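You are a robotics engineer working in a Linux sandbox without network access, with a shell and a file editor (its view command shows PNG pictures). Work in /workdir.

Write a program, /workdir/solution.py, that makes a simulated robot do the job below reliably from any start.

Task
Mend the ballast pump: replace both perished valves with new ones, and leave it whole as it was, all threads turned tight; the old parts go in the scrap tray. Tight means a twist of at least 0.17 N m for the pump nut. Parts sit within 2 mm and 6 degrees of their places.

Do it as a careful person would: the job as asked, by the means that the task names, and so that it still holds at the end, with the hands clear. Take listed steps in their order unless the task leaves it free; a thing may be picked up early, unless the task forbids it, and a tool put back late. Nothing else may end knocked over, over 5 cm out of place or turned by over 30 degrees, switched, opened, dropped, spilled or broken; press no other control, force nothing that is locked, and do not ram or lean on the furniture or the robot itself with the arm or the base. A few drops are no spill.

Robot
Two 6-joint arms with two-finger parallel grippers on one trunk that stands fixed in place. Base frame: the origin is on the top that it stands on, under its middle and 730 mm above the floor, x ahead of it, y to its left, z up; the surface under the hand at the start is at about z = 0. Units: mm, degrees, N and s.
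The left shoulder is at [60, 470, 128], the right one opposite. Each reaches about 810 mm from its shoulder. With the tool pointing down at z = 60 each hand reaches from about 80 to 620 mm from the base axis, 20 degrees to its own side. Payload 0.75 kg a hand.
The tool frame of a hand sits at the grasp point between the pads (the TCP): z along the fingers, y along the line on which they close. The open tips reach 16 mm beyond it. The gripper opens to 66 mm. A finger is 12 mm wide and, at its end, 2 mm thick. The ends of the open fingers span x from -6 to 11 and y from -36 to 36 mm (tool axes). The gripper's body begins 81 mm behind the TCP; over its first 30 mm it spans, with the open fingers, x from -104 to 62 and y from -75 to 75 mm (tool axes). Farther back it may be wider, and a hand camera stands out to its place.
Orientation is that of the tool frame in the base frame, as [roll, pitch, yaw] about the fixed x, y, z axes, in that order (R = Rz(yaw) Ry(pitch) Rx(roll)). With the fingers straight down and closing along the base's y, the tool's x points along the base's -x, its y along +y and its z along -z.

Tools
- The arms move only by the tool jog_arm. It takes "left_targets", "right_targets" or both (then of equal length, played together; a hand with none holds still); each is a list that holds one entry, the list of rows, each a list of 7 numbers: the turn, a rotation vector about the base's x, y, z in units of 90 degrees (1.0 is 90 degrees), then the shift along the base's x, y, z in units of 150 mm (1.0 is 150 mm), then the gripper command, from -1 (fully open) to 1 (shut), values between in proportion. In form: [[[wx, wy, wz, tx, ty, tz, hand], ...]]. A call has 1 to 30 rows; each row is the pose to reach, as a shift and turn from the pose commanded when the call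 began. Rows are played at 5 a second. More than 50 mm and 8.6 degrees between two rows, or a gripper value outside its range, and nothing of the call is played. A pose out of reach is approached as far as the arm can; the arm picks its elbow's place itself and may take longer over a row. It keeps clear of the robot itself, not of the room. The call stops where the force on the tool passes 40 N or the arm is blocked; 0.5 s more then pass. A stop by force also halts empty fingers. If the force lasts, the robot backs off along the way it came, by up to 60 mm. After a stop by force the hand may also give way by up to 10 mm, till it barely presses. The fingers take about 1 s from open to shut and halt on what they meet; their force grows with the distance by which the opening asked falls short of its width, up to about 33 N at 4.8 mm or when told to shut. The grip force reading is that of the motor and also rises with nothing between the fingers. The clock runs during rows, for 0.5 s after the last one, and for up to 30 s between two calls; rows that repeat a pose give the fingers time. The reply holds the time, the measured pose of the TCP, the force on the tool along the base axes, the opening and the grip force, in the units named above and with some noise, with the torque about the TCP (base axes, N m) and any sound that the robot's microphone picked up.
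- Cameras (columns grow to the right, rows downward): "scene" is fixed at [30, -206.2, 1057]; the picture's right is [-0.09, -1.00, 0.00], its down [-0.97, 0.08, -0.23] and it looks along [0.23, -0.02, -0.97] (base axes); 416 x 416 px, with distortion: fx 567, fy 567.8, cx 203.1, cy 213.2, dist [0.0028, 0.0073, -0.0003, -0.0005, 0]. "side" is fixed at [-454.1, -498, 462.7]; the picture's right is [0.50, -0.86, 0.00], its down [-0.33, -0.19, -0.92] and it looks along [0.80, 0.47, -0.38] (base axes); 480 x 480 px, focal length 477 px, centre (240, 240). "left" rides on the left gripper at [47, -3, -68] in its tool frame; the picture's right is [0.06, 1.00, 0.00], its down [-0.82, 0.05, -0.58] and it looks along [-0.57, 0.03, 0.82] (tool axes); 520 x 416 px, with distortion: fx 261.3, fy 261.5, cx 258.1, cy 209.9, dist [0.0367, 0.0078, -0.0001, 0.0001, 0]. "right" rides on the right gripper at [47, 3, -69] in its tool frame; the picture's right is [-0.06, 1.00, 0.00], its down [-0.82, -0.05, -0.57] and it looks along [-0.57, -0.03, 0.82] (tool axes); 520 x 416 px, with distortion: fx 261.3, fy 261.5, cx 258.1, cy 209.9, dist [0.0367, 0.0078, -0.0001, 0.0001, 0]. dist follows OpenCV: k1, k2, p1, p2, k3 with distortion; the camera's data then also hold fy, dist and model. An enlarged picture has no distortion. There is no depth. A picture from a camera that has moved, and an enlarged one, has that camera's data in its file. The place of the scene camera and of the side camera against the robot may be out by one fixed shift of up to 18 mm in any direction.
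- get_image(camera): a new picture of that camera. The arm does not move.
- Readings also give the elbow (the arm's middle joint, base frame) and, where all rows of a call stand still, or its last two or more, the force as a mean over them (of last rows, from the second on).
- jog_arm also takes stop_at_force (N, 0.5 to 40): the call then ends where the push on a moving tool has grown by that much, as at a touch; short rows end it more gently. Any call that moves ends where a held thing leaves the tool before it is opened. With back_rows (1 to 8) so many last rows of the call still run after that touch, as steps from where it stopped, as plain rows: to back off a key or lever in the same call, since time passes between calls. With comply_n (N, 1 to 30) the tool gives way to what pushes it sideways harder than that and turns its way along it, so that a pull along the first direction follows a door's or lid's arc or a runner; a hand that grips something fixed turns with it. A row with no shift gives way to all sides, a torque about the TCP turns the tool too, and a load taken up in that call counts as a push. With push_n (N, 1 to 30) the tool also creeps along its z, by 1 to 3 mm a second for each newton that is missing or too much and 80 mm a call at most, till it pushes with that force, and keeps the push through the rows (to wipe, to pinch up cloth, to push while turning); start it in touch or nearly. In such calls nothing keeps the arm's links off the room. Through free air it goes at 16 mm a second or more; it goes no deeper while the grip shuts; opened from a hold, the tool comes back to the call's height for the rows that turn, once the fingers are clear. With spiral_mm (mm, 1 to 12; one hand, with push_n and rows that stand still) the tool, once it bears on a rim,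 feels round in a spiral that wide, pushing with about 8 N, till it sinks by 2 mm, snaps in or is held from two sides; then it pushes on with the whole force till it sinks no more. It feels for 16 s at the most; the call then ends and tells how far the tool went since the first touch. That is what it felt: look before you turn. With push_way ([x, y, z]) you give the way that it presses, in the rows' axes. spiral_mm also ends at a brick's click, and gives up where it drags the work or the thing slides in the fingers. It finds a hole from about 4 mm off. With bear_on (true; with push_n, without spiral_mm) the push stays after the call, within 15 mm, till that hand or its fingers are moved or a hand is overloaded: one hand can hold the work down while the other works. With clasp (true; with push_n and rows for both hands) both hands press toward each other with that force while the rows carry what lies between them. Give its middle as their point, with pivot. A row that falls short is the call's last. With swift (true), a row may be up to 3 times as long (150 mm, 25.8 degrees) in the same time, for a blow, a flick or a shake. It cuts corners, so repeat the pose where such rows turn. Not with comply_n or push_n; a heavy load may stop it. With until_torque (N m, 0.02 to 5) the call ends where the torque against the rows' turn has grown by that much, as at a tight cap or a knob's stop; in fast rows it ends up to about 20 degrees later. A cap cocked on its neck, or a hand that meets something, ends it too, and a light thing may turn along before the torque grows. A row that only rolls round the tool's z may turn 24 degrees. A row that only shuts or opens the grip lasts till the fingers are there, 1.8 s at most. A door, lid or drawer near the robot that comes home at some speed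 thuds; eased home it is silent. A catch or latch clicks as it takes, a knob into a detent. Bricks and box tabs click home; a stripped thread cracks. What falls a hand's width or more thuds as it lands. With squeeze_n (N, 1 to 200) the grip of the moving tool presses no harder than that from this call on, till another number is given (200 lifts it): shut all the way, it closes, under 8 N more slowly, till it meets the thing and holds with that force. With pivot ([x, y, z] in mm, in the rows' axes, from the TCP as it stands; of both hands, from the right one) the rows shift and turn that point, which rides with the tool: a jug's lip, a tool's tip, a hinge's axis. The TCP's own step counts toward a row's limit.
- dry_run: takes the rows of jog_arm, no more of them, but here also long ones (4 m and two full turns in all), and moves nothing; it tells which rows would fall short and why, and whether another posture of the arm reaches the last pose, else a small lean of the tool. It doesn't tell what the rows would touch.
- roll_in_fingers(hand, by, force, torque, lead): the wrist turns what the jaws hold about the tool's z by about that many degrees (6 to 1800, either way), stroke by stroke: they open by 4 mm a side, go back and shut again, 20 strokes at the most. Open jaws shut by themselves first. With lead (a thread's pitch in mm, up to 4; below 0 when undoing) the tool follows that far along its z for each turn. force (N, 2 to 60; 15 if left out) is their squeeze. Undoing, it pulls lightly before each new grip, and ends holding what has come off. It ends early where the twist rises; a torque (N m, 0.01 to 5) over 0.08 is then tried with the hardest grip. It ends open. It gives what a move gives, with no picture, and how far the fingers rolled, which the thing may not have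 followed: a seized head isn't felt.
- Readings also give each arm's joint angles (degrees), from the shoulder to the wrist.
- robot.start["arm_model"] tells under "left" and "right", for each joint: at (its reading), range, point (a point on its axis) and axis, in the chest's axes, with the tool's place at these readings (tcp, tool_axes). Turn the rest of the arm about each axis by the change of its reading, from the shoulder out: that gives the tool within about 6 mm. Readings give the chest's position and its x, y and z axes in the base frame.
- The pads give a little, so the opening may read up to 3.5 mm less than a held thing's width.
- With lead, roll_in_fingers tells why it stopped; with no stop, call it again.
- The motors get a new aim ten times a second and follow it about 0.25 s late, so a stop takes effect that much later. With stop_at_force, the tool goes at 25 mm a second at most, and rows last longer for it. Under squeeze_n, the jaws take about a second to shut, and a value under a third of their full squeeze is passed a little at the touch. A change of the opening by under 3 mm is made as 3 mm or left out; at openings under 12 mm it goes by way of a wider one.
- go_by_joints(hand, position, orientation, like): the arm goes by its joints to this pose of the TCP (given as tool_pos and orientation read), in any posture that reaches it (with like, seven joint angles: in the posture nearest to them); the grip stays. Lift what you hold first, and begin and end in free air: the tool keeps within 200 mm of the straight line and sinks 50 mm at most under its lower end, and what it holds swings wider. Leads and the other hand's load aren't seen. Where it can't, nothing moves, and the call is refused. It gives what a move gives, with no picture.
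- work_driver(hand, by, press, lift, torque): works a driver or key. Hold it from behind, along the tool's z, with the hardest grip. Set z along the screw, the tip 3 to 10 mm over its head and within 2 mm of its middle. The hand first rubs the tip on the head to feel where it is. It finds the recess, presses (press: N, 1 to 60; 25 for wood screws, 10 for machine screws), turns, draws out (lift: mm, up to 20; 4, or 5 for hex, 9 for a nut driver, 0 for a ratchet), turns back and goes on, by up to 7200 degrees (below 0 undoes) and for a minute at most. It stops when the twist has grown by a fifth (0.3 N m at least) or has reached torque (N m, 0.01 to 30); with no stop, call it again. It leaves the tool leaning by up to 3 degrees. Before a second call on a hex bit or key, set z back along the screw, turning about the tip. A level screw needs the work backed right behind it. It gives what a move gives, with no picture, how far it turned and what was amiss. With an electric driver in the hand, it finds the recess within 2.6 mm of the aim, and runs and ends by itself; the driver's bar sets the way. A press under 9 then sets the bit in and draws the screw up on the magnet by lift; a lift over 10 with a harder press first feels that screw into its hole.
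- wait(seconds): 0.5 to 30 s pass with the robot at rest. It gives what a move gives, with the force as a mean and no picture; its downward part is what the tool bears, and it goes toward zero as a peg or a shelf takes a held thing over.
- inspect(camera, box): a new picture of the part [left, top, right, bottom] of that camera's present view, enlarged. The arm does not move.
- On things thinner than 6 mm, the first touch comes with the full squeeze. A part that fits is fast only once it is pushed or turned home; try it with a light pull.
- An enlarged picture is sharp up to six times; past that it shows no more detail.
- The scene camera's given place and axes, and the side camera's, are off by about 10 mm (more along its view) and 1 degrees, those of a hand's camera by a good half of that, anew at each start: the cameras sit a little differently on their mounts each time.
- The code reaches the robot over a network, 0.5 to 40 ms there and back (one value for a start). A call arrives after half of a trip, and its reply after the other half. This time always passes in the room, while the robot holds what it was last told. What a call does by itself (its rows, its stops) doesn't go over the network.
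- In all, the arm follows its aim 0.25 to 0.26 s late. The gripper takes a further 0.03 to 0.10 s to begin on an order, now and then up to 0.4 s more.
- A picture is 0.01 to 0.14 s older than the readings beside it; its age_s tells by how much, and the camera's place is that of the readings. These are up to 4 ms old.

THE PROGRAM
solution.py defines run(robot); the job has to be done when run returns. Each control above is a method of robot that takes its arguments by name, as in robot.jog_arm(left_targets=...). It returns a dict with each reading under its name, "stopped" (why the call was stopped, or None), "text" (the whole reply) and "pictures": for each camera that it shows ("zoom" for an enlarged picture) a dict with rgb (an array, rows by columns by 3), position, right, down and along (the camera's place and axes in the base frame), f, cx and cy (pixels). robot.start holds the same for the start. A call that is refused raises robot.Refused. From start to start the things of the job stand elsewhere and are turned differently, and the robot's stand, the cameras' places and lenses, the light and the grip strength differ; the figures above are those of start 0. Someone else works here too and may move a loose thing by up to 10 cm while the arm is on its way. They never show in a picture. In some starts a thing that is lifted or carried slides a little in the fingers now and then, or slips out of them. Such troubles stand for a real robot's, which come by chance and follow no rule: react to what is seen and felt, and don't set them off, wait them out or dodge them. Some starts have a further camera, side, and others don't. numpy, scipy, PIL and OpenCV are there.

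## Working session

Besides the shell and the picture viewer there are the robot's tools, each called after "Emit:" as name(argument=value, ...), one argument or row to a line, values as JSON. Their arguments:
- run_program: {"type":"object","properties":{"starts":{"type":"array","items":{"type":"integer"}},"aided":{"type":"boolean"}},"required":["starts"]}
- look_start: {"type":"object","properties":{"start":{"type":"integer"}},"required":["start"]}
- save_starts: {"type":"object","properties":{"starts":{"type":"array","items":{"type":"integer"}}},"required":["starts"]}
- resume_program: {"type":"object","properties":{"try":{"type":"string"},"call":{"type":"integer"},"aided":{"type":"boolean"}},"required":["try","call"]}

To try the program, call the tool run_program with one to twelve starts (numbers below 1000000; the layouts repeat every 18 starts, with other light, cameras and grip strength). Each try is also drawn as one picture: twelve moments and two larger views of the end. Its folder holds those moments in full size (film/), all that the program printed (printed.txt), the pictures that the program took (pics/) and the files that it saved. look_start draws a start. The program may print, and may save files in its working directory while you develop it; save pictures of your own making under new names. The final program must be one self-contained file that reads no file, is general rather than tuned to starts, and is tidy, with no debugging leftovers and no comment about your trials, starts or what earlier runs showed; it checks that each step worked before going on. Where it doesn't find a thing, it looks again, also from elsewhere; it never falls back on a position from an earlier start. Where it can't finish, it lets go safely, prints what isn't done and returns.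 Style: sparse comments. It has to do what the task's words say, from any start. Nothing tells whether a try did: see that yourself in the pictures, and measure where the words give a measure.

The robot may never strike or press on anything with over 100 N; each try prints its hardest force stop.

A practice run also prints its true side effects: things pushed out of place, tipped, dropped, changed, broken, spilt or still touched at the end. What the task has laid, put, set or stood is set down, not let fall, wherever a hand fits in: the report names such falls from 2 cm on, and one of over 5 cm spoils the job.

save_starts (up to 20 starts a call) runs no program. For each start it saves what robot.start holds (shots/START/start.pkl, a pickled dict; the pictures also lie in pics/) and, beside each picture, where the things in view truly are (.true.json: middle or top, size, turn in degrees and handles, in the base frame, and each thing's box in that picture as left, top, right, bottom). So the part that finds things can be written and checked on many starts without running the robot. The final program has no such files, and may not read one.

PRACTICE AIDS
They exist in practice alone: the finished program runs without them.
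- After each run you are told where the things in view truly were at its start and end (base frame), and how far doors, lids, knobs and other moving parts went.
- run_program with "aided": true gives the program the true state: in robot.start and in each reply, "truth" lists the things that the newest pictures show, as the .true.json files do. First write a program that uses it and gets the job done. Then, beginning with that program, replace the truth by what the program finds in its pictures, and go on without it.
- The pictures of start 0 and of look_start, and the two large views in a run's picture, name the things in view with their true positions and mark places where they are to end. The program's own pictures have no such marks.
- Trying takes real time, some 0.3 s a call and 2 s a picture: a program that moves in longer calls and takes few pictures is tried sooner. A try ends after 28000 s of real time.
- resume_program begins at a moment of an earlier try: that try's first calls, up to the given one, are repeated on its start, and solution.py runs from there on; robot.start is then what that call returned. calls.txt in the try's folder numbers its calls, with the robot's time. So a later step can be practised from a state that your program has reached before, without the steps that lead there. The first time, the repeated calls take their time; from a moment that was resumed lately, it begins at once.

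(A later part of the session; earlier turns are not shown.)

```bash
cd /workdir && ls && wc -l src/*.py && cp -r src src_v5 && cat src/a_head.py src/b_arm.py
```

```text
dev
mk.sh
mont.py
old
pics
runs
shots
solution.py
src
src_v4
start0
  113 src/a_head.py
  162 src/b_arm.py
  151 src/c_solids.py
  328 src/d_sight.py
  164 src/e_room.py
  741 src/f_job.py
 1659 total
"""Mend the ballast pump with the right arm.

The hand camera is fitted to shape models of the fingers, the pump and its parts; every
grip and every placing is aimed by these fits and checked afterwards.
Units: mm, N and, unless a name says degrees, radians. Poses are 4 x 4 matrices.
"""
import cv2
import numpy as np
from scipy.ndimage import maximum_filter1d
from scipy.spatial.transform import Rotation

DEG = np.pi / 180


class Trouble(Exception):
    """A step did not work."""


# ---------------------------------------------------------------- geometry

def unit(v):
    return v / np.maximum(np.linalg.norm(v, axis=-1, keepdims=True), 1e-12)


def pose(shift=(0, 0, 0), turn=(0, 0, 0)):
    T = np.eye(4)
    T[:3, :3] = cv2.Rodrigues(np.array(turn, float))[0]
    T[:3, 3] = shift
    return T


def flat(x, y, z=0.0, yaw=0.0):
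    return pose((x, y, z), (0, 0, yaw))


def inverse(T):
    out = np.eye(4)
    out[:3, :3] = T[:3, :3].T
    out[:3, 3] = -T[:3, :3].T @ T[:3, 3]
    return out


def carry(T, points):
    return np.asarray(points, float) @ T[:3, :3].T + T[:3, 3]


def turn_of(R):
    return Rotation.from_matrix(R[:3, :3]).as_rotvec()


def six(T):
    return np.r_[T[:3, 3], turn_of(T)]


def gap(A, B):
    """Shift and turn from pose A to pose B, in the axes that both are given in."""
    return np.r_[B[:3, 3] - A[:3, 3], turn_of(B[:3, :3] @ A[:3, :3].T)]


def nudged(T, step):
    out = pose(T[:3, 3] + step[:3], step[3:])
    out[:3, :3] = out[:3, :3] @ T[:3, :3]
    return out


def shifted(T, x=0.0, y=0.0, z=0.0):
    return pose((x, y, z)) @ T


def yaw_of(T):
    return np.arctan2(T[1, 0], T[0, 0])


def level(T, z=0.0):
    return flat(T[0, 3], T[1, 3], z, yaw_of(T))


def tilt_of(T):
    return np.arccos(np.clip(abs(T[2, 2]), 0, 1))


def lies_flat(T):
    return tilt_of(T) < 3 * DEG and T[2, 3] < 3.5


def apart(A, B):
    return np.linalg.norm(A[:2, 3] - B[:2, 3])


def wrap(angle, period=2 * np.pi):
    return (angle + period / 2) % period - period / 2


def downward(x, y, z, yaw):
    """Tool pose with the fingers down; yaw is the heading of the camera's side of the hand."""
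    return flat(x, y, z, yaw) @ np.diag([1.0, -1, -1, 1])


def spread(mm, degrees):
    return np.r_[np.broadcast_to(mm, 3), np.broadcast_to(degrees, 3) * DEG]


def lattice(*axes):
    return np.stack(np.meshgrid(*axes, indexing="ij"), -1).reshape(-1, len(axes)).astype(float)


def best_first(scored):
    return sorted(scored, key=lambda item: -item[0])


def linearised(function, x):
    value = function(x)
    return value, np.stack([function(x + d) - value for d in np.eye(len(x)) * 1e-5], 1) / 1e-5


# ---------------------------------------------------------------- the arm

JOINTS = [0, 1, 3, 4, 5, 6]
FRICTION = np.array([0.12, 0.95, 0.28, 0.04, 0.08, 0.08]) * DEG
MOST_SAG = np.array([0.6, 2.2, 2.2, 0.6, 1.4, 1.0]) * DEG
LEAN = pose((-0.57, 0.31, 0), (-0.19 * DEG, -0.26 * DEG, 0))
OPEN = 66.0


class Arm:
    """One arm, moved along straight lines with the joints' friction allowed for."""

    def __init__(self, robot, side):
        self.robot, self.side = robot, side
        model = robot.start["arm_model"][side]
        axes = np.array(robot.start["chest axes"], float).T
        chest = pose(robot.start["chest position"], turn_of(axes))
        self.points = carry(chest, np.array(model["point"])[JOINTS])
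        self.axes = unit(np.array(model["axis"], float)[JOINTS]) @ chest[:3, :3].T
        self.rest = np.array(model["at"], float)[JOINTS] * DEG
        self.limits = np.array(model["range"], float)[JOINTS] * DEG
        self.tool = chest @ pose(model["tcp"], turn_of(np.array(model["tool_axes"], float).T))
        self.offsets = np.zeros(6)
        self.opening = OPEN
        self.read(robot.start)
        self.aim = self.solve(downward(*self.pose[:3, 3], yaw_of(self.pose)) @ LEAN, self.q)
        self.sag = self.q - self.aim

    def chain(self, q):
        T, columns = np.eye(4), []
        for point, axis, angle in zip(self.points, self.axes, q - self.rest):
            columns.append((carry(T, point), T[:3, :3] @ axis))
            link = pose(turn=axis * angle)
            link[:3, 3] = point - link[:3, :3] @ point
            T = T @ link
        T = T @ self.tool
        points, axes = map(np.array, zip(*columns))
        return T, np.c_[np.cross(axes, T[:3, 3] - points), axes].T

    def solve(self, T, q):
        for _ in range(30):
            now, slope = self.chain(q)
            step = np.linalg.lstsq(slope, gap(now, T), rcond=None)[0]
            q = q + step * min(1, 0.4 / max(abs(step).max(), 1e-9))
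            if abs(step).max() < 1e-5:
                return q
        raise Trouble("a pose is out of reach")

    def read(self, reply):
        def value(name):
            return np.array(reply[f"{self.side}_{name}"], float)

        q = value("joint angles")[JOINTS] * DEG
        told = pose(value("tool_pos"), Rotation.from_euler("xyz", value("orientation"), degrees=True).as_rotvec())
        now, slope = self.chain(q)
        weight = 1 / spread(0.08, 0.05)
        rows = np.vstack([slope * weight[:, None], np.eye(6) / (0.05 * DEG)])
        self.q = q + np.linalg.lstsq(rows, np.r_[gap(now, told) * weight, np.zeros(6)], rcond=None)[0]
        self.force, self.twist = value("wrist_force"), -told[:3, 2] @ value("moment")
        self.width, self.squeeze = float(value("width")), float(value("gripper_force"))
        self.reply = reply

    @property
    def pose(self):
        return self.chain(self.q + self.offsets)[0]

    def line(self, target, step, start=None):
        """Joint angles along the straight way to target; the wrist rolls the way that its range allows."""
        q = self.q + self.offsets if start is None else start
        start = self.chain(q)[0]
        heading = [np.arctan2(*(T[:2, 3] - self.points[0, :2])[::-1]) for T in (start, target)]
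        swing = wrap(heading[1] - heading[0])
        sense = np.sign(self.chain(q)[1][5, 5])
        roll = wrap(q[5] + sense * (yaw_of(target) - yaw_of(start) - swing)) - q[5]
        spin = sense * roll + swing
        rest = gap(nudged(start, np.r_[0, 0, 0, 0, 0, spin]), target)
        n = int(max(1, np.ceil(np.linalg.norm(rest[:3]) / step),
                    np.ceil((abs(spin) + np.linalg.norm(rest[3:])) / (7 * DEG))))
        way = []
        for share in np.arange(1, n + 1) / n:
            q = self.solve(nudged(nudged(start, np.r_[0, 0, 0, 0, 0, spin * share]), rest * share), q)
            way.append(q)
        return way

    def reaches(self, target, margin=6 * DEG):
        try:
            q = self.line(target, 80)[-1] - self.offsets
        except Trouble:
            return False
        return bool(((q > self.limits[:, 0] + margin) & (q < self.limits[:, 1] - margin)).all())

    def attainable(self, target):
        """target, drawn toward the shoulder as far as it takes to reach it."""
        inward = unit(self.points[0, :2] - target[:2, 3])
        for pull in range(0, 200, 10):
            near = shifted(target, *(inward * pull))
            if self.reaches(near, 10 * DEG):
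                return near
        raise Trouble("a pose is out of reach")

    def play(self, way, hold=2, free=True, **options):
        """Follow joint angles; each joint is led by its friction in the direction that it moves."""
        aim, last, sense, aims = self.aim, self.q, np.zeros(6), []
        for q in way:
            q = np.clip(q - self.offsets, self.limits[:, 0] + 2 * DEG, self.limits[:, 1] - 2 * DEG)
            moves = abs(q - last) > 0.03 * DEG
            sense, last = np.where(moves, np.sign(q - last), sense), np.where(moves, q, last)
            aim = np.where(moves, q - self.sag + sense * FRICTION, aim)
            aims.append(aim)
        before = self.q
        stopped = self.jog(aims + aims[-1:] * hold, **options)
        if free and hold and not stopped:
            lag = self.q - self.aim
            slid = (self.q - before) * sense > 0.15 * DEG
            sag = np.where(slid, lag + sense * FRICTION, np.clip(self.sag, lag - FRICTION, lag + FRICTION))
            self.sag = np.clip(sag, -MOST_SAG, MOST_SAG)
        return stopped

    def jog(self, aims, **options):
        first = gap(self.chain(self.aim)[0], self.chain(aims[0])[0])
        n = int(max(np.linalg.norm(first[:3]) / 45, np.linalg.norm(first[3:]) / (8 * DEG)))
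        aims = [*np.linspace(self.aim, aims[0], n + 2), *aims[1:]]
        origin, *poses = [self.chain(aim)[0] @ inverse(LEAN) for aim in aims]
        steps, grip = [gap(origin, T) for T in poses], 1 - 2 * self.opening / OPEN
        rows = [[*map(float, step[3:] / (90 * DEG)), *map(float, step[:3] / 150), grip] for step in steps]
        self.read(self.robot.jog_arm(**{f"{self.side}_targets": [rows]}, **options))
        stopped = self.reply["stopped"]
        self.aim = self.solve(self.chain(self.q)[0] @ LEAN, self.q) if stopped else aims[-1]
        return stopped

    def move(self, *targets, step=30.0, hold=2, **options):
        way = []
        for target in targets:
            way += self.line(target, step, way[-1] if way else None)
        while way:
            part, way = way[:24], way[24:]
            stopped = self.play(part, 0 if way else hold, **options)
            if stopped:
                return stopped
        return None

    def settle(self, target, within, tries=4):
        """Move in free air until the tool is within so many mm sideways; after so many tries less will do."""
        for k in range(tries + 6):
            miss, limit = gap(self.pose, target), within * max(1, 1 + (k - tries) / 3)
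            if (np.hypot(*miss[:2]) < limit and abs(miss[2]) < 2.5 * limit
                    and np.linalg.norm(miss[3:]) < max(limit, 0.5) * DEG):
                return
            if self.move(target) or self.force[2] > 12:
                return

    def roll(self, angle, step=22 * DEG, **options):
        """Turn the last joint alone, to this angle; the others are told to stay where they are."""
        still, change = self.q - self.sag, np.r_[np.zeros(5), angle - self.q[5]]
        n = int(abs(change[5]) / step) + 1
        return self.jog([still + change * min(k, n) / n for k in range(n + 2)], **options)

    def grip(self, opening):
        self.opening = float(np.clip(opening, 0, OPEN))
        self.jog([self.q - self.sag] * 3)
```

```bash
cd /workdir && cat src/f_job.py
```

```text
# ---------------------------------------------------------------- the job

TRAVEL = 155.0
SLANT = -120 * DEG
STROKE = 160 * DEG
LEAD, THREAD = 0.89, 7.0
SNUG, TIGHT, WRIST_FRICTION = 0.15, 0.17, 0.05
ATTEMPTS = 8
PECKS = [(0, 0), (0, 0), *[(r * np.sin(k * np.pi / 3), r * np.cos(k * np.pi / 3)) for r in (0.9, 1.8) for k in range(6)]]
LEANS = [pose(turn=np.array(turn) * DEG) for turn in ((0, 0, 0), (18, 0, 0), (-18, 0, 0), (0, 25, 0), (0, -25, 0))]

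# How far a thing may be from where it is thought to be, along and about its axes
ON_BENCH = spread((8, 8, 0.7), (0.3, 0.3, 10))
ASKEW = spread((8, 8, 6), (10, 10, 10))
SEEN = spread(1.5, (1.5, 1.5, 3))
ON_PUMP = spread((3, 3, 1.5), (0.25, 0.25, 1))
ON_STUDS = spread((1.5, 1.5, 4), (3, 3, 1.5))
SLID = spread((4, 0.3, 4), (0.3, 6, 0.3))
SLID_ROUND = spread((1, 0.3, 4), (0.3, 1.5, 0.3))
GRIPPED = spread((0.7, 0.2, 0.7), (0.2, 0.4, 0.2))


class Job:
    def __init__(self, robot):
        self.robot, self.arm = robot, Arm(robot, "right")
        self.eye, self.bench = Eye(robot, self.arm), Bench()
        self.pump = np.eye(4)
        self.nuts = [Part("nut", NUT, flat(0, y, 90), 8, pad=0) for y in STUDS]
        self.stack = [Part("valve plate", PLATE, flat(0, 0, 45), 8),
                      Part("pump head", HEAD, flat(0, 0, 59), 10),
                      Part("clamp bar", BAR, flat(0, 0, 81), 7)]
        self.old, self.new = ([Part(name, valve(paint), flat(0, y, 38), 13.5, BODY_TOP) for y in SOCKETS]
                              for name, paint in (("perished valve", "brown"), ("new valve", "orange")))
        self.tray = Part("scrap tray", TRAY)
        self.parts = [*self.old, *self.stack, *self.nuts, *self.new, self.tray]
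        for part in (*self.new, self.tray):
            part.on = None

    def steps(self):
        yield "find the pump, the new valves and the tray", self.survey, ()
        for part in (*self.nuts, *self.stack[::-1]):
            yield f"take off the {part.name}", self.park, (part,)
        for part in self.old:
            yield f"scrap a {part.name}", self.scrap, (part,)
        for part in self.new:
            yield f"fit a {part.name}", self.fit_valve, (part,)
        for part in self.stack:
            yield f"put back the {part.name}", self.put_back, (part,)
        for part in self.nuts:
            yield "screw on a nut", self.screw_on, (part,)
        for part in self.nuts:
            yield "tighten a nut", self.tighten, (part,)

    def persist(self, step, parts):
        """Do a step; after a mishap, find out how things stand and take it up from there."""
        for attempt in range(ATTEMPTS):
            try:
                if attempt:
                    self.recover(parts, regrip=attempt % 2 == 0)
                return step(*parts)
            except (Trouble, self.robot.Refused) as trouble:
                print("Mishap:", trouble)
        raise Trouble("it went wrong too often")

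    # What is where

    def where(self, part):
        frames = {"bench": np.eye(4), "pump": self.pump, "tray": self.tray.at, "hand": self.arm.pose}
        return frames[part.on] @ part.at

    def all_on(self, place):
        return [part for part in self.parts if part.on == place]

    def assembly(self):
        return PUMP + [solid for part in self.all_on("pump") for solid in moved(part.shape, part.at)]

    def placed(self, parts):
        return [solid for part in parts if part.on for solid in moved(part.shape, self.where(part))]

    def solids(self, *but):
        return ROBOT + moved(PUMP, self.pump) + self.placed(part for part in self.parts if part not in but)

    # Moving about

    def go(self, *targets, **options):
        stopped = self.arm.move(*targets, **options)
        if stopped:
            raise Trouble(f"the arm was stopped: {stopped}")

    def rise(self, height=TRAVEL):
        here = self.arm.pose
        if here[2, 3] < height - 3:
            self.go(self.arm.attainable(shifted(here, z=height - here[2, 3])), step=12, hold=1)

    def clear_heights(self, poses, least):
        """For each tool pose, the height from least up at which the hand and its load clear everything."""
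        load = self.all_on("hand")
        points = np.vstack([hull(self.arm.width), *[carry(part.at, part.footprint(0)) for part in load]])
        points = np.array([carry(T, points) - (0, 0, T[2, 3]) for T in poses])
        tops = self.bench.sample(self.bench.relief(self.solids(*load)), points)
        return np.clip((tops + 12 - points[..., 2]).max(1), least, 240)

    def travel(self, target):
        """Go to target over the top of things; a load is carried slowly and low."""
        arm = self.arm
        least, step = (0, 15) if self.all_on("hand") else (TRAVEL, 30)
        end = arm.attainable(shifted(target, z=max(least - target[2, 3], 0)))
        way = [arm.pose, *(arm.chain(q)[0] for q in arm.line(end, step))]
        heights = maximum_filter1d(self.clear_heights(way, least), 3)
        self.rise(heights[0])
        way = [shifted(T, z=height - T[2, 3]) for T, height in zip(way[1:], heights[1:])]
        self.go(*[arm.attainable(T) if T[2, 3] > TRAVEL + 1 else T for T in way], step=1.2 * step)
        if np.linalg.norm(gap(way[-1], target)[:3]) > 3:
            self.go(arm.attainable(target), step=15)

    def hover(self, target):
        if np.linalg.norm(gap(self.arm.pose, target)[:3]) > 15:
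            self.travel(target)
        self.arm.settle(target, 1.5)

    def lower(self, target, heights, push=11.0):
        """Go down through these heights over target till something bears; the height reached."""
        for height in heights:
            if self.arm.move(shifted(target, z=height), step=4, free=False) or self.arm.force[2] > push:
                break
        return self.arm.pose[2, 3] - target[2, 3]

    # The first look round

    def survey(self):
        arm, eye = self.arm, self.eye
        left = Arm(self.robot, "left")
        if left.pose[1, 3] < 330:
            left.move(downward(300, 450, 300, np.pi))
        scene = Picture(self.robot.get_image(camera="scene")["pictures"]["scene"])
        scene.mat = mat_tint([scene])
        pictures = list(self.overview())
        eye.mat = mat_tint(pictures)
        eye.mount = fit_mount(pictures, arm.width, eye.mount)
        views = [self.find_pump([scene, *map(eye.register, pictures)])]
        for x, y, z, heading in ((0, 0, 215, 150), (0, 0, 215, 200), (0, 20, 190, 270), (0, 0, 190, 315)):
            self.pump = eye.calibrate(views, self.pump)
            target = self.pump @ downward(x, y, z, heading * DEG)
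            if arm.reaches(target):
                self.go(target)
                pictures.append(eye.look())
                views += self.pump_views(pictures[-1:], spread(10, 3), 12)
        if len(views) < 3:
            raise Trouble("the pump is not seen clearly")
        self.pump = eye.calibrate(views, self.pump)
        views += self.pump_views(map(eye.register, pictures[:-3]), spread(3, 1), 8)
        self.pump = eye.calibrate(views, self.pump)
        pictures = list(map(eye.register, pictures))
        missing = [part for part in (self.tray, *self.new) if not self.spot_in(part, pictures)]
        for picture in pictures:
            self.bench.note(picture, self.solids(), clear_only=True)
        for part in missing:
            self.hunt(part)

    def overview(self, heading=np.pi):
        self.rise(250)
        for x, y in ((370, -290), (260, -290), (140, -290), (20, -210), (140, -70), (260, -70), (370, -70)):
            target = downward(x, y, 250, heading)
            if self.arm.reaches(target):
                self.go(target)
                yield self.eye.look()

    def find_pump(self, pictures):
        """Look from above at each likely place till the pump fits there."""
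        shape, turns = self.assembly(), [flat(0, 0, 0, yaw * DEG) for yaw in range(0, 360, 8)]
        for picture in pictures:
            for _, rough in best_first(sightings(picture, shape, turns))[:2]:
                x, y = rough[:2, 3]
                if not self.arm.reaches(downward(x - 10, y, 280, np.pi)):
                    continue
                self.go(downward(x - 10, y, 280, np.pi))
                close = self.eye.look()
                guesses = best_first(likeness(close, shape, shifted(turn, x, y), reach=70) for turn in turns)[:10]
                fits = [Fit(close, shape, likeness(close, shape, T, reach=14)[1], spread(20, 5), reach=14)
                        for _, T in guesses]
                self.pump = max(fits, key=lambda fit: fit.share * fit.count).pose
                for view in self.pump_views([close], spread(20, 5), 8, 0.68):
                    return view
        raise Trouble("the pump is not found")

    def pump_views(self, pictures, slack, reach, share=0.6):
        fits = [(picture, Fit(picture, self.assembly(), self.pump, slack, reach=reach)) for picture in pictures]
        return [(picture.q, inverse(picture.camera) @ fit.pose) for picture, fit in fits
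                if fit.share > share and fit.count > 80]

    # Keeping track

    def see_pump(self):
        """Correct the pump's place for the arm's present posture."""
        picture = self.eye.look()
        loose = self.placed(part for part in self.parts if part.on != "pump")
        fit = Fit(picture, self.assembly(), level(self.pump), ON_PUMP, loose)
        if fit.share < 0.45 or fit.count < 30:
            raise Trouble("the pump does not look as it should")
        self.pump = fit.pose
        return picture

    def measure(self, part, picture, guess, slack=ON_BENCH, share=0.5):
        """The merit, 0 if the part is not seen there, and the pose of its best fit near guess."""
        others = self.solids(part)
        fit = Fit(picture, part.shape, guess, slack, others)
        alike = likeness(picture, part.shape, fit.pose, others)[0]
        return (fit.share > share and fit.count >= 10 and alike > 0.1) * alike * fit.share * fit.count, fit.pose

    def sighted(self, part, picture):
        yaws = [0] if part.round else sorted(range(-180, 180, 10), key=abs)
        before = yaw_of(self.where(part)) if part.on else 0.0
        rests = [flat(0, 0, 0, before + yaw * DEG) for yaw in yaws]
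        return [found for found in sightings(picture, part.shape, rests, self.solids(part)) if found[0] > 0.1]

    def was_bare(self, T):
        return self.bench.sample(self.bench.edge, T[:3, 3]) > -6

    def spot_in(self, part, pictures, merit=0.0):
        """Look for the part on the bench in these pictures; a find has to beat merit."""
        found = [(score, level(T), picture) for picture in pictures for score, T in self.sighted(part, picture)
                 if T[2, 3] < 10]
        fits = [self.measure(part, picture, T, share=0.5 if self.was_bare(T) else 0.75)
                for _, T, picture in best_first(found)[:6]]
        T = best_first([(merit, None), *fits])[0][1]
        if T is not None:
            part.on, part.at = "bench", level(T)
        return T is not None

    def locate(self, part):
        """Measure a part on the bench from here; whether it still lay about where it was."""
        picture, before = self.eye.look(), part.at
        if lies_flat(before):
            merit, T = self.measure(part, picture, level(before))
            T = level(T, T[2, 3])
        else:
            merit, T = self.measure(part, picture, before, 2 * SEEN)
        if merit:
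            part.at = T
        if not (merit and part.round or self.spot_in(part, [picture], 1.25 * merit) or merit):
            self.look_again(part)
            return False
        self.bench.note(picture, self.solids(), clear_only=True)
        turn = wrap(yaw_of(part.at) - yaw_of(before))
        if part.round:
            part.at, turn = part.at @ flat(0, 0, 0, -turn), 0.0
        return apart(before, part.at) < 15 and abs(turn) < 20 * DEG

    def look_again(self, part):
        """Find a part that has been moved: from higher up at first, then all over the bench."""
        above = downward(*part.at[:2, 3], 240, yaw_of(self.arm.pose))
        for back in (40, 130, -50):
            self.travel(self.arm.attainable(above @ pose((back, 0, 0))))
            if self.spot_in(part, [self.eye.look()]):
                return
        self.hunt(part)

    def refresh(self, part):
        if part.on != "pump":
            return self.locate(part)
        self.see_pump()
        return True

    def holds(self, part):
        return self.arm.opening == 0 and abs(self.arm.width - part.width) < 3

    def check_hold(self, part):
        """Measure how the part sits between the pads; a small change is likelier than a slide."""
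        if not self.holds(part):
            raise Trouble(f"the {part.name} is not in the hand")
        picture, others, pads = self.eye.look(), self.solids(part), self.arm.pose @ part.pads
        held = inverse(part.pads) @ part.gripped
        shape = moved(part.shape, held)
        fit = Fit(picture, shape, pads, SLID_ROUND if part.round else SLID, others, 14)
        if fit.share < 0.4 or fit.count < 6:
            return False
        slid = (abs(six(inverse(pads) @ fit.pose)) > spread(2.5, 2)).any()
        if not slid:
            fit = Fit(picture, shape, pads, GRIPPED, others, 8)
        part.at = inverse(self.arm.pose) @ fit.pose @ held
        if slid:
            part.gripped = part.at
        return True

    # Taking

    def best_grasp(self, part):
        """The grasp with the most room for the hand; an upright one in the middle if it will do."""
        T, others, options = self.where(part), self.solids(part), []
        if part.on == "pump":
            return part.grasp(ACROSS if self.arm.reaches(T @ part.grasp(ACROSS)) else -ACROSS)
        headings = np.arange(0, 360, 15) * DEG if part.round else (ACROSS, -ACROSS)
        alongs = [0] if part.round else part.size[1] * np.array([0, -0.2, 0.2, -0.38, 0.38])
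        for heading, lean, along in lattice(headings, np.arange(-36, 37, 12) * DEG, alongs):
            tool = T @ part.grasp(heading, lean, along)
            lift = max(0.0, -carry(tool, hull(part.opening + 2))[:, 2].min())
            tool = shifted(tool, z=lift)
            points = carry(tool, hull(part.opening + 2))
            room = self.bench.clearance(points, others).min()
            awkward = abs(wrap(yaw_of(tool) - SLANT if part.round else heading - ACROSS))
            cost = 1.5 * awkward + 20 * abs(lean) + 10 * tilt_of(tool) + abs(along) / 4 + lift
            if room > -6 and lift < 6 and distance(moved(part.shape, T), points).min() > 2:
                options.append((min(room, 12, 3 * room) - cost, tool))
        for margin in (12 * DEG, 5 * DEG):
            for _, tool in best_first(options):
                if self.arm.reaches(shifted(tool, z=30), margin):
                    return inverse(T) @ tool
        raise Trouble(f"the hand finds no room at the {part.name}")

    def reach_for(self, part, wanted=None):
        """Bring the open fingers round the part; the grasp chosen."""
< truncated lines 314-419 >
...let_go(part, "bench", level(self.where(part), T[2, 3]))

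    def let_go(self, part, on, at):
        self.arm.grip(part.opening)
        part.on, part.at = on, at
        self.go(self.arm.pose @ pose((0, 0, -30)), step=6)

    def park(self, part):
        """Bring the part to a bare place on the mat, and stand it up there if it has fallen over."""
        self.choose_spot(part)
        spot, stance = part.spot, part.stance
        self.take(part)
        if part.stance != stance:
            raise Trouble(f"the {part.name} has fallen over")
        part.spot = None
        self.set_down(part, spot)
        if part.round and not part.upright:
            part.at = flat(*part.at[:3, 3], yaw_of(spot))
        self.locate(part)
        while not part.upright:
            self.tip(part)

    def scrap(self, part):
        tray = self.tray
        if part.on == "tray":
            return
        self.take(part)
        for _ in range(4):
            places = carry(level(tray.at, 4), lattice((-20, 20), (-8, 0, 8), [0]))
            T = self.plan_spot(part, places, self.solids(part, tray) + moved(TRAY[1:], tray.at), [], part.footprint())
            self.travel(shifted(self.turned(part, T), z=70))
            before = tray.at
            if self.locate(tray):
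                self.set_down(part, level(tray.at @ inverse(before) @ T, 4))
                part.on, part.at = "tray", inverse(tray.at) @ part.at
                if not self.measure(part, self.eye.look(), self.where(part))[0]:
                    raise Trouble(f"the {part.name} is not seen in the tray")
                return
        raise Trouble("the tray does not stay in its place")

    # The pump

    def mount(self, part, home=0.0):
        """Thread the part over its studs or into its socket, down to home mm over its seat."""
        arm, depth = self.arm, part.depth
        if not part.upright or part.on == "bench" and not lies_flat(part.at):
            self.park(part)
        self.take(part)
        if tilt_of(part.at) > 15 * DEG or abs((inverse(part.at) @ part.pads)[1, 3]) > 12:
            self.park(part)
            self.take(part)
        self.pump = (self.old[self.new.index(part)] if part in self.new else part).frame

        def tool(x=0.0, y=0.0):
            seat = self.pump @ shifted(part.seat, x, y)
            if part.round:
                return self.turned(part, seat, SLANT if part in self.nuts else ACROSS)
            return seat @ inverse(part.at)

        heights = [depth, *np.arange(depth - 3, home + 2, -5), *(home + np.array([1, -1, -3, -5]))]
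        self.travel(shifted(tool(), z=depth + 18))
        for x, y in PECKS:
            arm.settle(shifted(tool(x, y), z=depth + 12), 1.5)
            if not self.check_hold(part):
                raise Trouble(f"the {part.name} is not seen in the hand")
            arm.settle(shifted(tool(x, y), z=depth + 4), 0.4, 8)
            reached = self.lower(tool(x, y), heights)
            if reached < home + min(4, 0.6 * (depth - home)):
                break
        else:
            raise Trouble(f"the {part.name} does not go on")
        if part in self.nuts and reached < home - 3.5:
            part.lay("upside down")
            raise Trouble("the nut slides over the thread: it is upside down")
        self.let_go(part, "pump", shifted(part.seat, z=home))
        if not self.seated(part, self.see_pump()):
            raise Trouble(f"the {part.name} does not sit right")

    def seated(self, part, picture):
        slack = ON_STUDS * (1, 1, 0.2 if part in self.new else 1, 1, 1, 1)
        merit, T = self.measure(part, picture, self.where(part), slack)
        return merit > 0 and (abs(gap(self.where(part), T)) < spread((2.5, 2.5, 3), 8 if part.round else 3)).all()

    def put_back(self, part):
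        if part.on != "pump" or part.at[2, 3] > part.seat[2, 3]:
            self.mount(part)

    def fit_valve(self, part):
        """Seat the valve and turn it till its bill lies along the pump."""
        arm = self.arm
        self.put_back(part)
        for _ in range(8):
            turn = self.bill_turn(part)
            if abs(turn) < 3 * DEG:
                return
            turn = np.clip(turn, -40 * DEG, 40 * DEG)
            self.descend(self.where(part) @ downward(0, 0, part.grip + 11, ACROSS + turn / 2))
            self.close_on(part)
            arm.roll(arm.q[5] + turn, 8 * DEG)
            self.let_go(part, "pump", part.seat)
        raise Trouble("a valve does not turn into line")

    def bill_turn(self, part):
        self.arm.opening = part.opening
        self.hover(shifted(self.where(part) @ part.grasp(ACROSS), z=30))
        picture = self.see_pump()
        if not self.seated(part, picture):
            raise Trouble("a new valve is not seen in its socket")
        close = self.eye.enlarge(picture, carry(self.where(part), [0, 0, 16]), 110)
        fit = Fit(close, part.shape, self.where(part), spread((2, 2, 0.5), (0.5, 0.5, 0.01)), self.solids(part), 20)
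        return ridge_turn(close, fit.pose)

    # The nuts

    def nut_grasp(self, nut):
        """The grasp for the wrist's present turn, with the fingertips well over the clamp bar."""
        lift = max(3.5 - (nut.at - nut.seat)[2, 3], 0)
        return shifted(nut.grasp(yaw_of(inverse(self.where(nut)) @ self.arm.pose)), z=lift)

    def reach_nut(self, nut, start):
        self.arm.opening = nut.opening
        self.hover(shifted(self.where(nut) @ nut.grasp(SLANT), z=28))
        self.see_pump()
        self.arm.roll(start)
        self.descend(self.where(nut) @ self.nut_grasp(nut))

    def regrip(self, nut, start):
        """Take a new grip of the nut with the wrist at start."""
        arm = self.arm
        if arm.opening == 0:
            arm.grip(nut.opening)
            arm.settle(shifted(self.where(nut) @ self.nut_grasp(nut), z=4), 1.2, 2)
            if arm.roll(start, until_torque=0.3):
                raise Trouble("the open fingers met something")
        arm.settle(self.where(nut) @ self.nut_grasp(nut), 0.7, 3)
        self.close_on(nut)

    def stroke(self, nut, start):
        """Turn the nut from one end of the wrist's range to the other."""
        self.regrip(nut, start)
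        if self.arm.roll(-start) or not self.holds(nut):
            raise Trouble("the nut does not turn")
        nut.at = shifted(nut.at, z=LEAD * np.sign(start))

    def unscrew(self, nut):
        self.reach_nut(nut, STROKE)
        for stroke in range(20):
            self.stroke(nut, STROKE)
            if nut.at[2, 3] > nut.seat[2, 3] + THREAD + 0.5 and stroke > 1:
                break
        nut.at = shifted(nut.seat, z=THREAD)
        return self.nut_grasp(nut)

    def wind(self, nut, twist):
        """Screw the nut down step by step till the wrist reads this twist or the fingers slip; the twist reached."""
        arm = self.arm
        for _ in range(10):
            self.regrip(nut, -STROKE)
            twists, gripped = [0.0] * 3, arm.pose
            while arm.aim[5] < STROKE:
                step = 2 if max(twists[-2:]) > 2.2 * WRIST_FRICTION else 9
                arm.jog([arm.aim + np.r_[np.zeros(5), step * DEG]] * 3)
                twists.append(arm.twist)
                means = np.convolve(twists, np.ones(3) / 3, "valid")
                if means[-1] >= twist or (means > SNUG).sum() > 40 or apart(arm.pose, gripped) > 4 or not self.holds(nut):
                    self.let_go(nut, "pump", nut.seat)
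                    return means.max()
            nut.at = shifted(nut.at, z=max(-LEAD, (nut.seat - nut.at)[2, 3]))
        raise Trouble("the nut does not come down")

    def screw_on(self, nut):
        fresh = nut.on != "pump"
        if fresh:
            self.mount(nut, THREAD)
        self.reach_nut(nut, -STROKE)
        while fresh and (nut.at - nut.seat)[2, 3] > LEAD + 1.2:
            self.stroke(nut, -STROKE)
        if self.wind(nut, SNUG) < SNUG:
            raise Trouble("the fingers slip on the nut")

    def tighten(self, nut):
        """Turn the nut till the wrist reads a safe margin over the twist asked for."""
        if nut.on != "pump":
            self.screw_on(nut)
        self.reach_nut(nut, -STROKE)
        if self.wind(nut, TIGHT * 1.6 + WRIST_FRICTION) < TIGHT * 1.25 + WRIST_FRICTION:
            raise Trouble("the nut is not tight")
        if not self.seated(nut, self.see_pump()):
            raise Trouble("the nut is tight but not down")

    # Mishaps

    def recover(self, parts, regrip):
        """Draw back, and find out where the part in work now is."""
        for part in parts:
            if part.on == "hand" and self.holds(part):
                self.rise(self.clear_heights([self.arm.pose], 0)[0])
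                if not regrip:
                    return
                self.park(part)
            if part.on == "hand":
                part.on, part.at = "bench", level(self.where(part))
            self.arm.grip(part.opening)
            self.rise()
            if not self.examine(part, self.where(part)):
                self.hunt(part)

    def hunt(self, part):
        """Search the whole bench for a part that may lie anywhere and any way up."""
        tried, stance = [], part.stance
        for heading in (np.pi, 1.5 * np.pi):
            found = [] if part.seat is None else [(0.5, self.pump @ part.seat)]
            for picture in self.overview(heading):
                for way in part.stances:
                    part.lay(way)
                    found += [(score + 0.3 * self.was_bare(T), T) for score, T in self.sighted(part, picture)]
                part.lay(stance)
            for _ in range(4):
                found = [(score, T) for score, T in best_first(found) if all(apart(T, old) > 30 for old in tried)]
                tried += [T for _, T in found[:1]]
                if found and self.examine(part, tried[-1]):
                    return
        raise Trouble(f"the {part.name} is not found")

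    def look_round(self, part, place):
        """Pictures of a place from several sides, enlarged for a small part."""
        arm, pictures = self.arm, []
        if not self.all_on("hand"):
            arm.opening = OPEN
        for heading in np.array([165, 240, 315, 30, 90]) * DEG:
            target = downward(*place[:2, 3], 0, heading) @ pose((45, 0, 0))
            try:
                target = arm.attainable(shifted(target, z=self.clear_heights([target], TRAVEL)[0]))
            except Trouble:
                continue
            self.travel(target)
            picture = self.eye.look()
            pictures.append(self.eye.enlarge(picture, carry(place, [0, 0, 10]), 210) if part.form[0].round else picture)
            if len(pictures) == 4:
                break
        return pictures

    def guesses(self, part, pictures, place):
        """Poses worth trying near a place, each with its slack and the odds that it is given."""
        if part.upright and part.seat is not None and apart(place, self.pump @ part.seat) < 60:
            for height in np.arange(0, part.depth + 1, 7):
                yield self.pump @ shifted(part.seat, z=height), ON_STUDS, 1.2
            for x in (-14, 14) * (part.form is BAR):
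                yield self.pump @ shifted(part.seat, x), ASKEW, 1.0
        found = [(score, T) for picture in pictures for score, T in self.sighted(part, picture) if apart(T, place) < 70]
        for _, T in best_first(found)[:2]:
            yield T, ON_BENCH, 1.15
            if not (part.upright or part.round):
                yield T @ flat(0, 0, 0, np.pi), ON_BENCH, 1.1
            middle = pose(part.shape[0].at[:3, 3])
            for lean in LEANS:
                yield shifted(T @ middle @ lean @ inverse(middle), z=8), ASKEW, 1.0

    def examine(self, part, place):
        """Find how the part lies near a place, from several pictures; whether it is there."""
        pictures, before, results = self.look_round(part, place), part.stance, []
        for stance in [before if way == "upright" and before == "upside down" else way for way in part.stances]:
            part.lay(stance)
            for guess, slack, odds in self.guesses(part, pictures, place):
                _, T = best_first(self.measure(part, picture, guess, slack) for picture in pictures)[0]
                merits = [self.measure(part, picture, T, np.minimum(slack, SEEN), 0.55)[0] for picture in pictures]
                if np.count_nonzero(merits) >= 2:
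                    results.append((odds * sum(merits), stance, T))
        part.lay(best_first(results)[0][1] if results else before)
        if results:
            self.enter(part, best_first(results)[0][2])
        return bool(results)

    def enter(self, part, T):
        """Note that the part was found at T."""
        part.on, part.at = "bench", level(T) if lies_flat(T) else T
        if part in self.old and T[2, 3] < 15 and (abs(inverse(self.tray.at) @ T)[:2, 3] < (48, 36)).all():
            part.on, part.at = "tray", inverse(self.tray.at) @ T
        elif part.seat is not None and part.upright:
            off = six(inverse(self.pump @ part.seat) @ T)
            if np.hypot(*off[:2]) < 3 and -6 < off[2] < part.depth + 3 and (part.round or abs(off[5]) < 5 * DEG):
                part.on, part.at = "pump", shifted(part.seat, z=off[2] * (off[2] > 2.5))

    def tip(self, part):
        """Turn a fallen part a quarter turn toward upright."""
        grasp, release, rest = part.tipping()
        self.take(part, grasp)
        T = level(self.where(part))
        self.go(shifted(T @ grasp, z=20), shifted(T @ release, z=20), step=6)
        self.arm.settle(shifted(T @ release, z=14), 1.5)
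        self.lower(T @ release, (8, 4, 1, -2, -4, -6, -8, -10), push=8)
        self.let_go(part, "bench", T @ rest)
        stance = "on its side" if part.stance == "upside down" else "upright"
        part.lay(stance)
        if not (self.examine(part, part.at) and part.stance == stance and apart(part.at, T @ rest) < 25):
            raise Trouble(f"the {part.name} does not stand up")

    def withdraw(self):
        """Put down what the hand may still hold, and take the hand clear."""
        for part in self.all_on("hand"):
            try:
                self.park(part)
            except (Trouble, self.robot.Refused):
                here = self.arm.pose
                self.lower(shifted(here, z=-here[2, 3]), np.arange(here[2, 3], 12, -4), push=8)
        if self.arm.opening == 0:
            self.arm.grip(self.arm.width + 12)
        self.rise(260)


def run(robot):
    job = Job(robot)
    steps = list(job.steps())
    for k, (_, step, parts) in enumerate(steps):
        try:
            job.persist(step, parts)
        except Trouble as trouble:
            print(f"Stopped: {trouble}. Not done:", "; ".join(text for text, _, _ in steps[k:]))
            break
    try:
        job.withdraw()
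    except (Trouble, robot.Refused) as trouble:
        print(f"The hand could not be taken clear: {trouble}")
```

```bash
cd /workdir && sed -n 310,422p src/f_job.py
```

```text
        raise Trouble(f"the hand finds no room at the {part.name}")

    def reach_for(self, part, wanted=None):
        """Bring the open fingers round the part; the grasp chosen."""
        for _ in range(5 if wanted is None else 1):
            grasp = self.best_grasp(part) if wanted is None else wanted
            self.arm.opening = part.opening
            self.travel(shifted(self.where(part) @ grasp, z=75))
            if self.refresh(part):
                self.arm.settle(shifted(self.where(part) @ grasp, z=30), 1.0)
                if self.refresh(part):
                    self.descend(self.where(part) @ grasp)
                    return grasp
        raise Trouble(f"the {part.name} does not stay in its place")

    def descend(self, tool):
        arm = self.arm
        arm.settle(shifted(tool, z=18), 1.0)
        self.lower(tool, (12, 6, 0.5))
        if arm.force[2] < 11:
            arm.settle(tool, 0.7)
        if arm.pose[2, 3] > tool[2, 3] + (3.5 if arm.force[2] > 6 else 5):
            raise Trouble("the fingers met something")

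    def close_on(self, part):
        self.arm.grip(0)
        if not self.holds(part):
            raise Trouble(f"the fingers missed the {part.name}")

    def take(self, part, grasp=None):
        arm = self.arm
        if part.on == "hand":
            return
        if part in self.nuts and part.on == "pump":
            grasp = self.unscrew(part)
        else:
            grasp = self.reach_for(part, grasp)
            self.close_on(part)
        T, clear = self.where(part), 10.0
        if part.on == "pump":
            part.frame, clear = self.pump, clear + part.entry - part.at[2, 3]
        part.on, part.at = "hand", inverse(grasp)
        part.at[::2, 3] = (inverse(arm.pose) @ T)[::2, 3]
        part.gripped = part.at
        for height in np.arange(10, clear + 10, 10):
            self.go(shifted(T @ inverse(part.at), z=min(height, clear + 2)), step=4, free=False)
            if arm.force[2] < -16:
                arm.grip(part.opening)
            if not self.holds(part):
                raise Trouble(f"the {part.name} does not come along")

    # Putting down

    def plan_spot(self, part, places, known, tools, area):
        """The place nearest the pump that has room for the area and for the hand in each of these poses."""
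        yaws = np.arange(-180, 180, 30) * DEG
        if part.on == "hand":
            tools = [self.turned(part, np.eye(4)), *tools]
        points = np.vstack([area, *[carry(tool, hull(part.opening + 2)) for tool in tools]])
        room = self.bench.room_for(points + (0, 0, places[0, 2]), yaws, places * (1, 1, 0), known)
        cost = np.linalg.norm(places - self.pump[:3, 3], axis=1) / 25 + abs(wrap(yaws + 30 * DEG))[:, None]
        score = np.where(room > 3, np.minimum(room, 20) - cost, -np.inf)
        for k in np.argsort(-score, None)[:400]:
            turn, place = np.unravel_index(k, score.shape)
            T = flat(*places[place], yaws[turn])
            if score[turn, place] > -np.inf and all(self.arm.reaches(shifted(T @ tool, z=45), 15 * DEG) for tool in tools):
                return T
        raise Trouble(f"there is no room for the {part.name}")

    def plan_parking(self, parts):
        """Share out the bare mat, the big parts first, and keep the new valves within reach."""
        known = self.solids(*[part for part in parts if part.on != "pump"])
        known += [rod("mat", *part.at[:2, 3], 24, (0, 24)) for part in self.new if part.on == "bench" and part not in parts]
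        places = lattice(np.arange(-36, 430, 12), np.arange(-400, 30, 12), [0])
        for part in sorted(parts, key=lambda part: -len(part.footprint()) - 1000 * (not part.upright)):
            tools, area = [part.grasp(ACROSS)], part.footprint()
            if not part.upright:
                *tools, rest = part.tipping()
                area = np.vstack([carry(rest @ flat(x, 0), area) for x in (-14, 0, 14)] + [area])
            part.spot = self.plan_spot(part, places, known, tools, area)
            reach = part.opening / 2 + 6
            known += moved([*part.shape, block("mat", (-reach, reach), (-8, 8), (0, 20))], part.spot)

    def choose_spot(self, part):
        """Settle on a place for the part that is seen to be bare."""
        waiting = [other for other in (*self.nuts, *self.stack) if other.on == "pump" and other is not part]
        for _ in range(5):
            if part.spot is None:
                self.plan_parking([part, *waiting] if self.old[0].on == "pump" else [part])
            self.travel(shifted(part.spot @ part.grasp(ACROSS), z=150))
            self.bench.note(self.eye.look(), self.solids())
            if self.bench.clearance(carry(part.spot, part.footprint()), self.solids(part)).min() > 2:
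                return
            part.spot = None
        raise Trouble(f"there is no room for the {part.name}")

    def turned(self, part, T, heading=ACROSS):
        """The tool's pose with the held part at T, turned about the vertical to suit the hand."""
        grasp = inverse(part.at)
        turn = heading - yaw_of(grasp)
        return T @ flat(0, 0, 0, turn if part.round else (turn - wrap(turn, np.pi)) * part.upright) @ grasp

    def set_down(self, part, T):
        self.travel(shifted(self.turned(part, T), z=35))
        doubt = 4 if self.check_hold(part) else 12
        tool = self.turned(part, T)
        self.arm.settle(shifted(tool, z=28), 1.5)
        if self.lower(tool, (20, 12, 6, 2, 0, -2, -4, -6, -8), push=8) > doubt:
            raise Trouble(f"the {part.name} does not come down")
        self.let_go(part, "bench", level(self.where(part), T[2, 3]))

    def let_go(self, part, on, at):
        self.arm.grip(part.opening)
```

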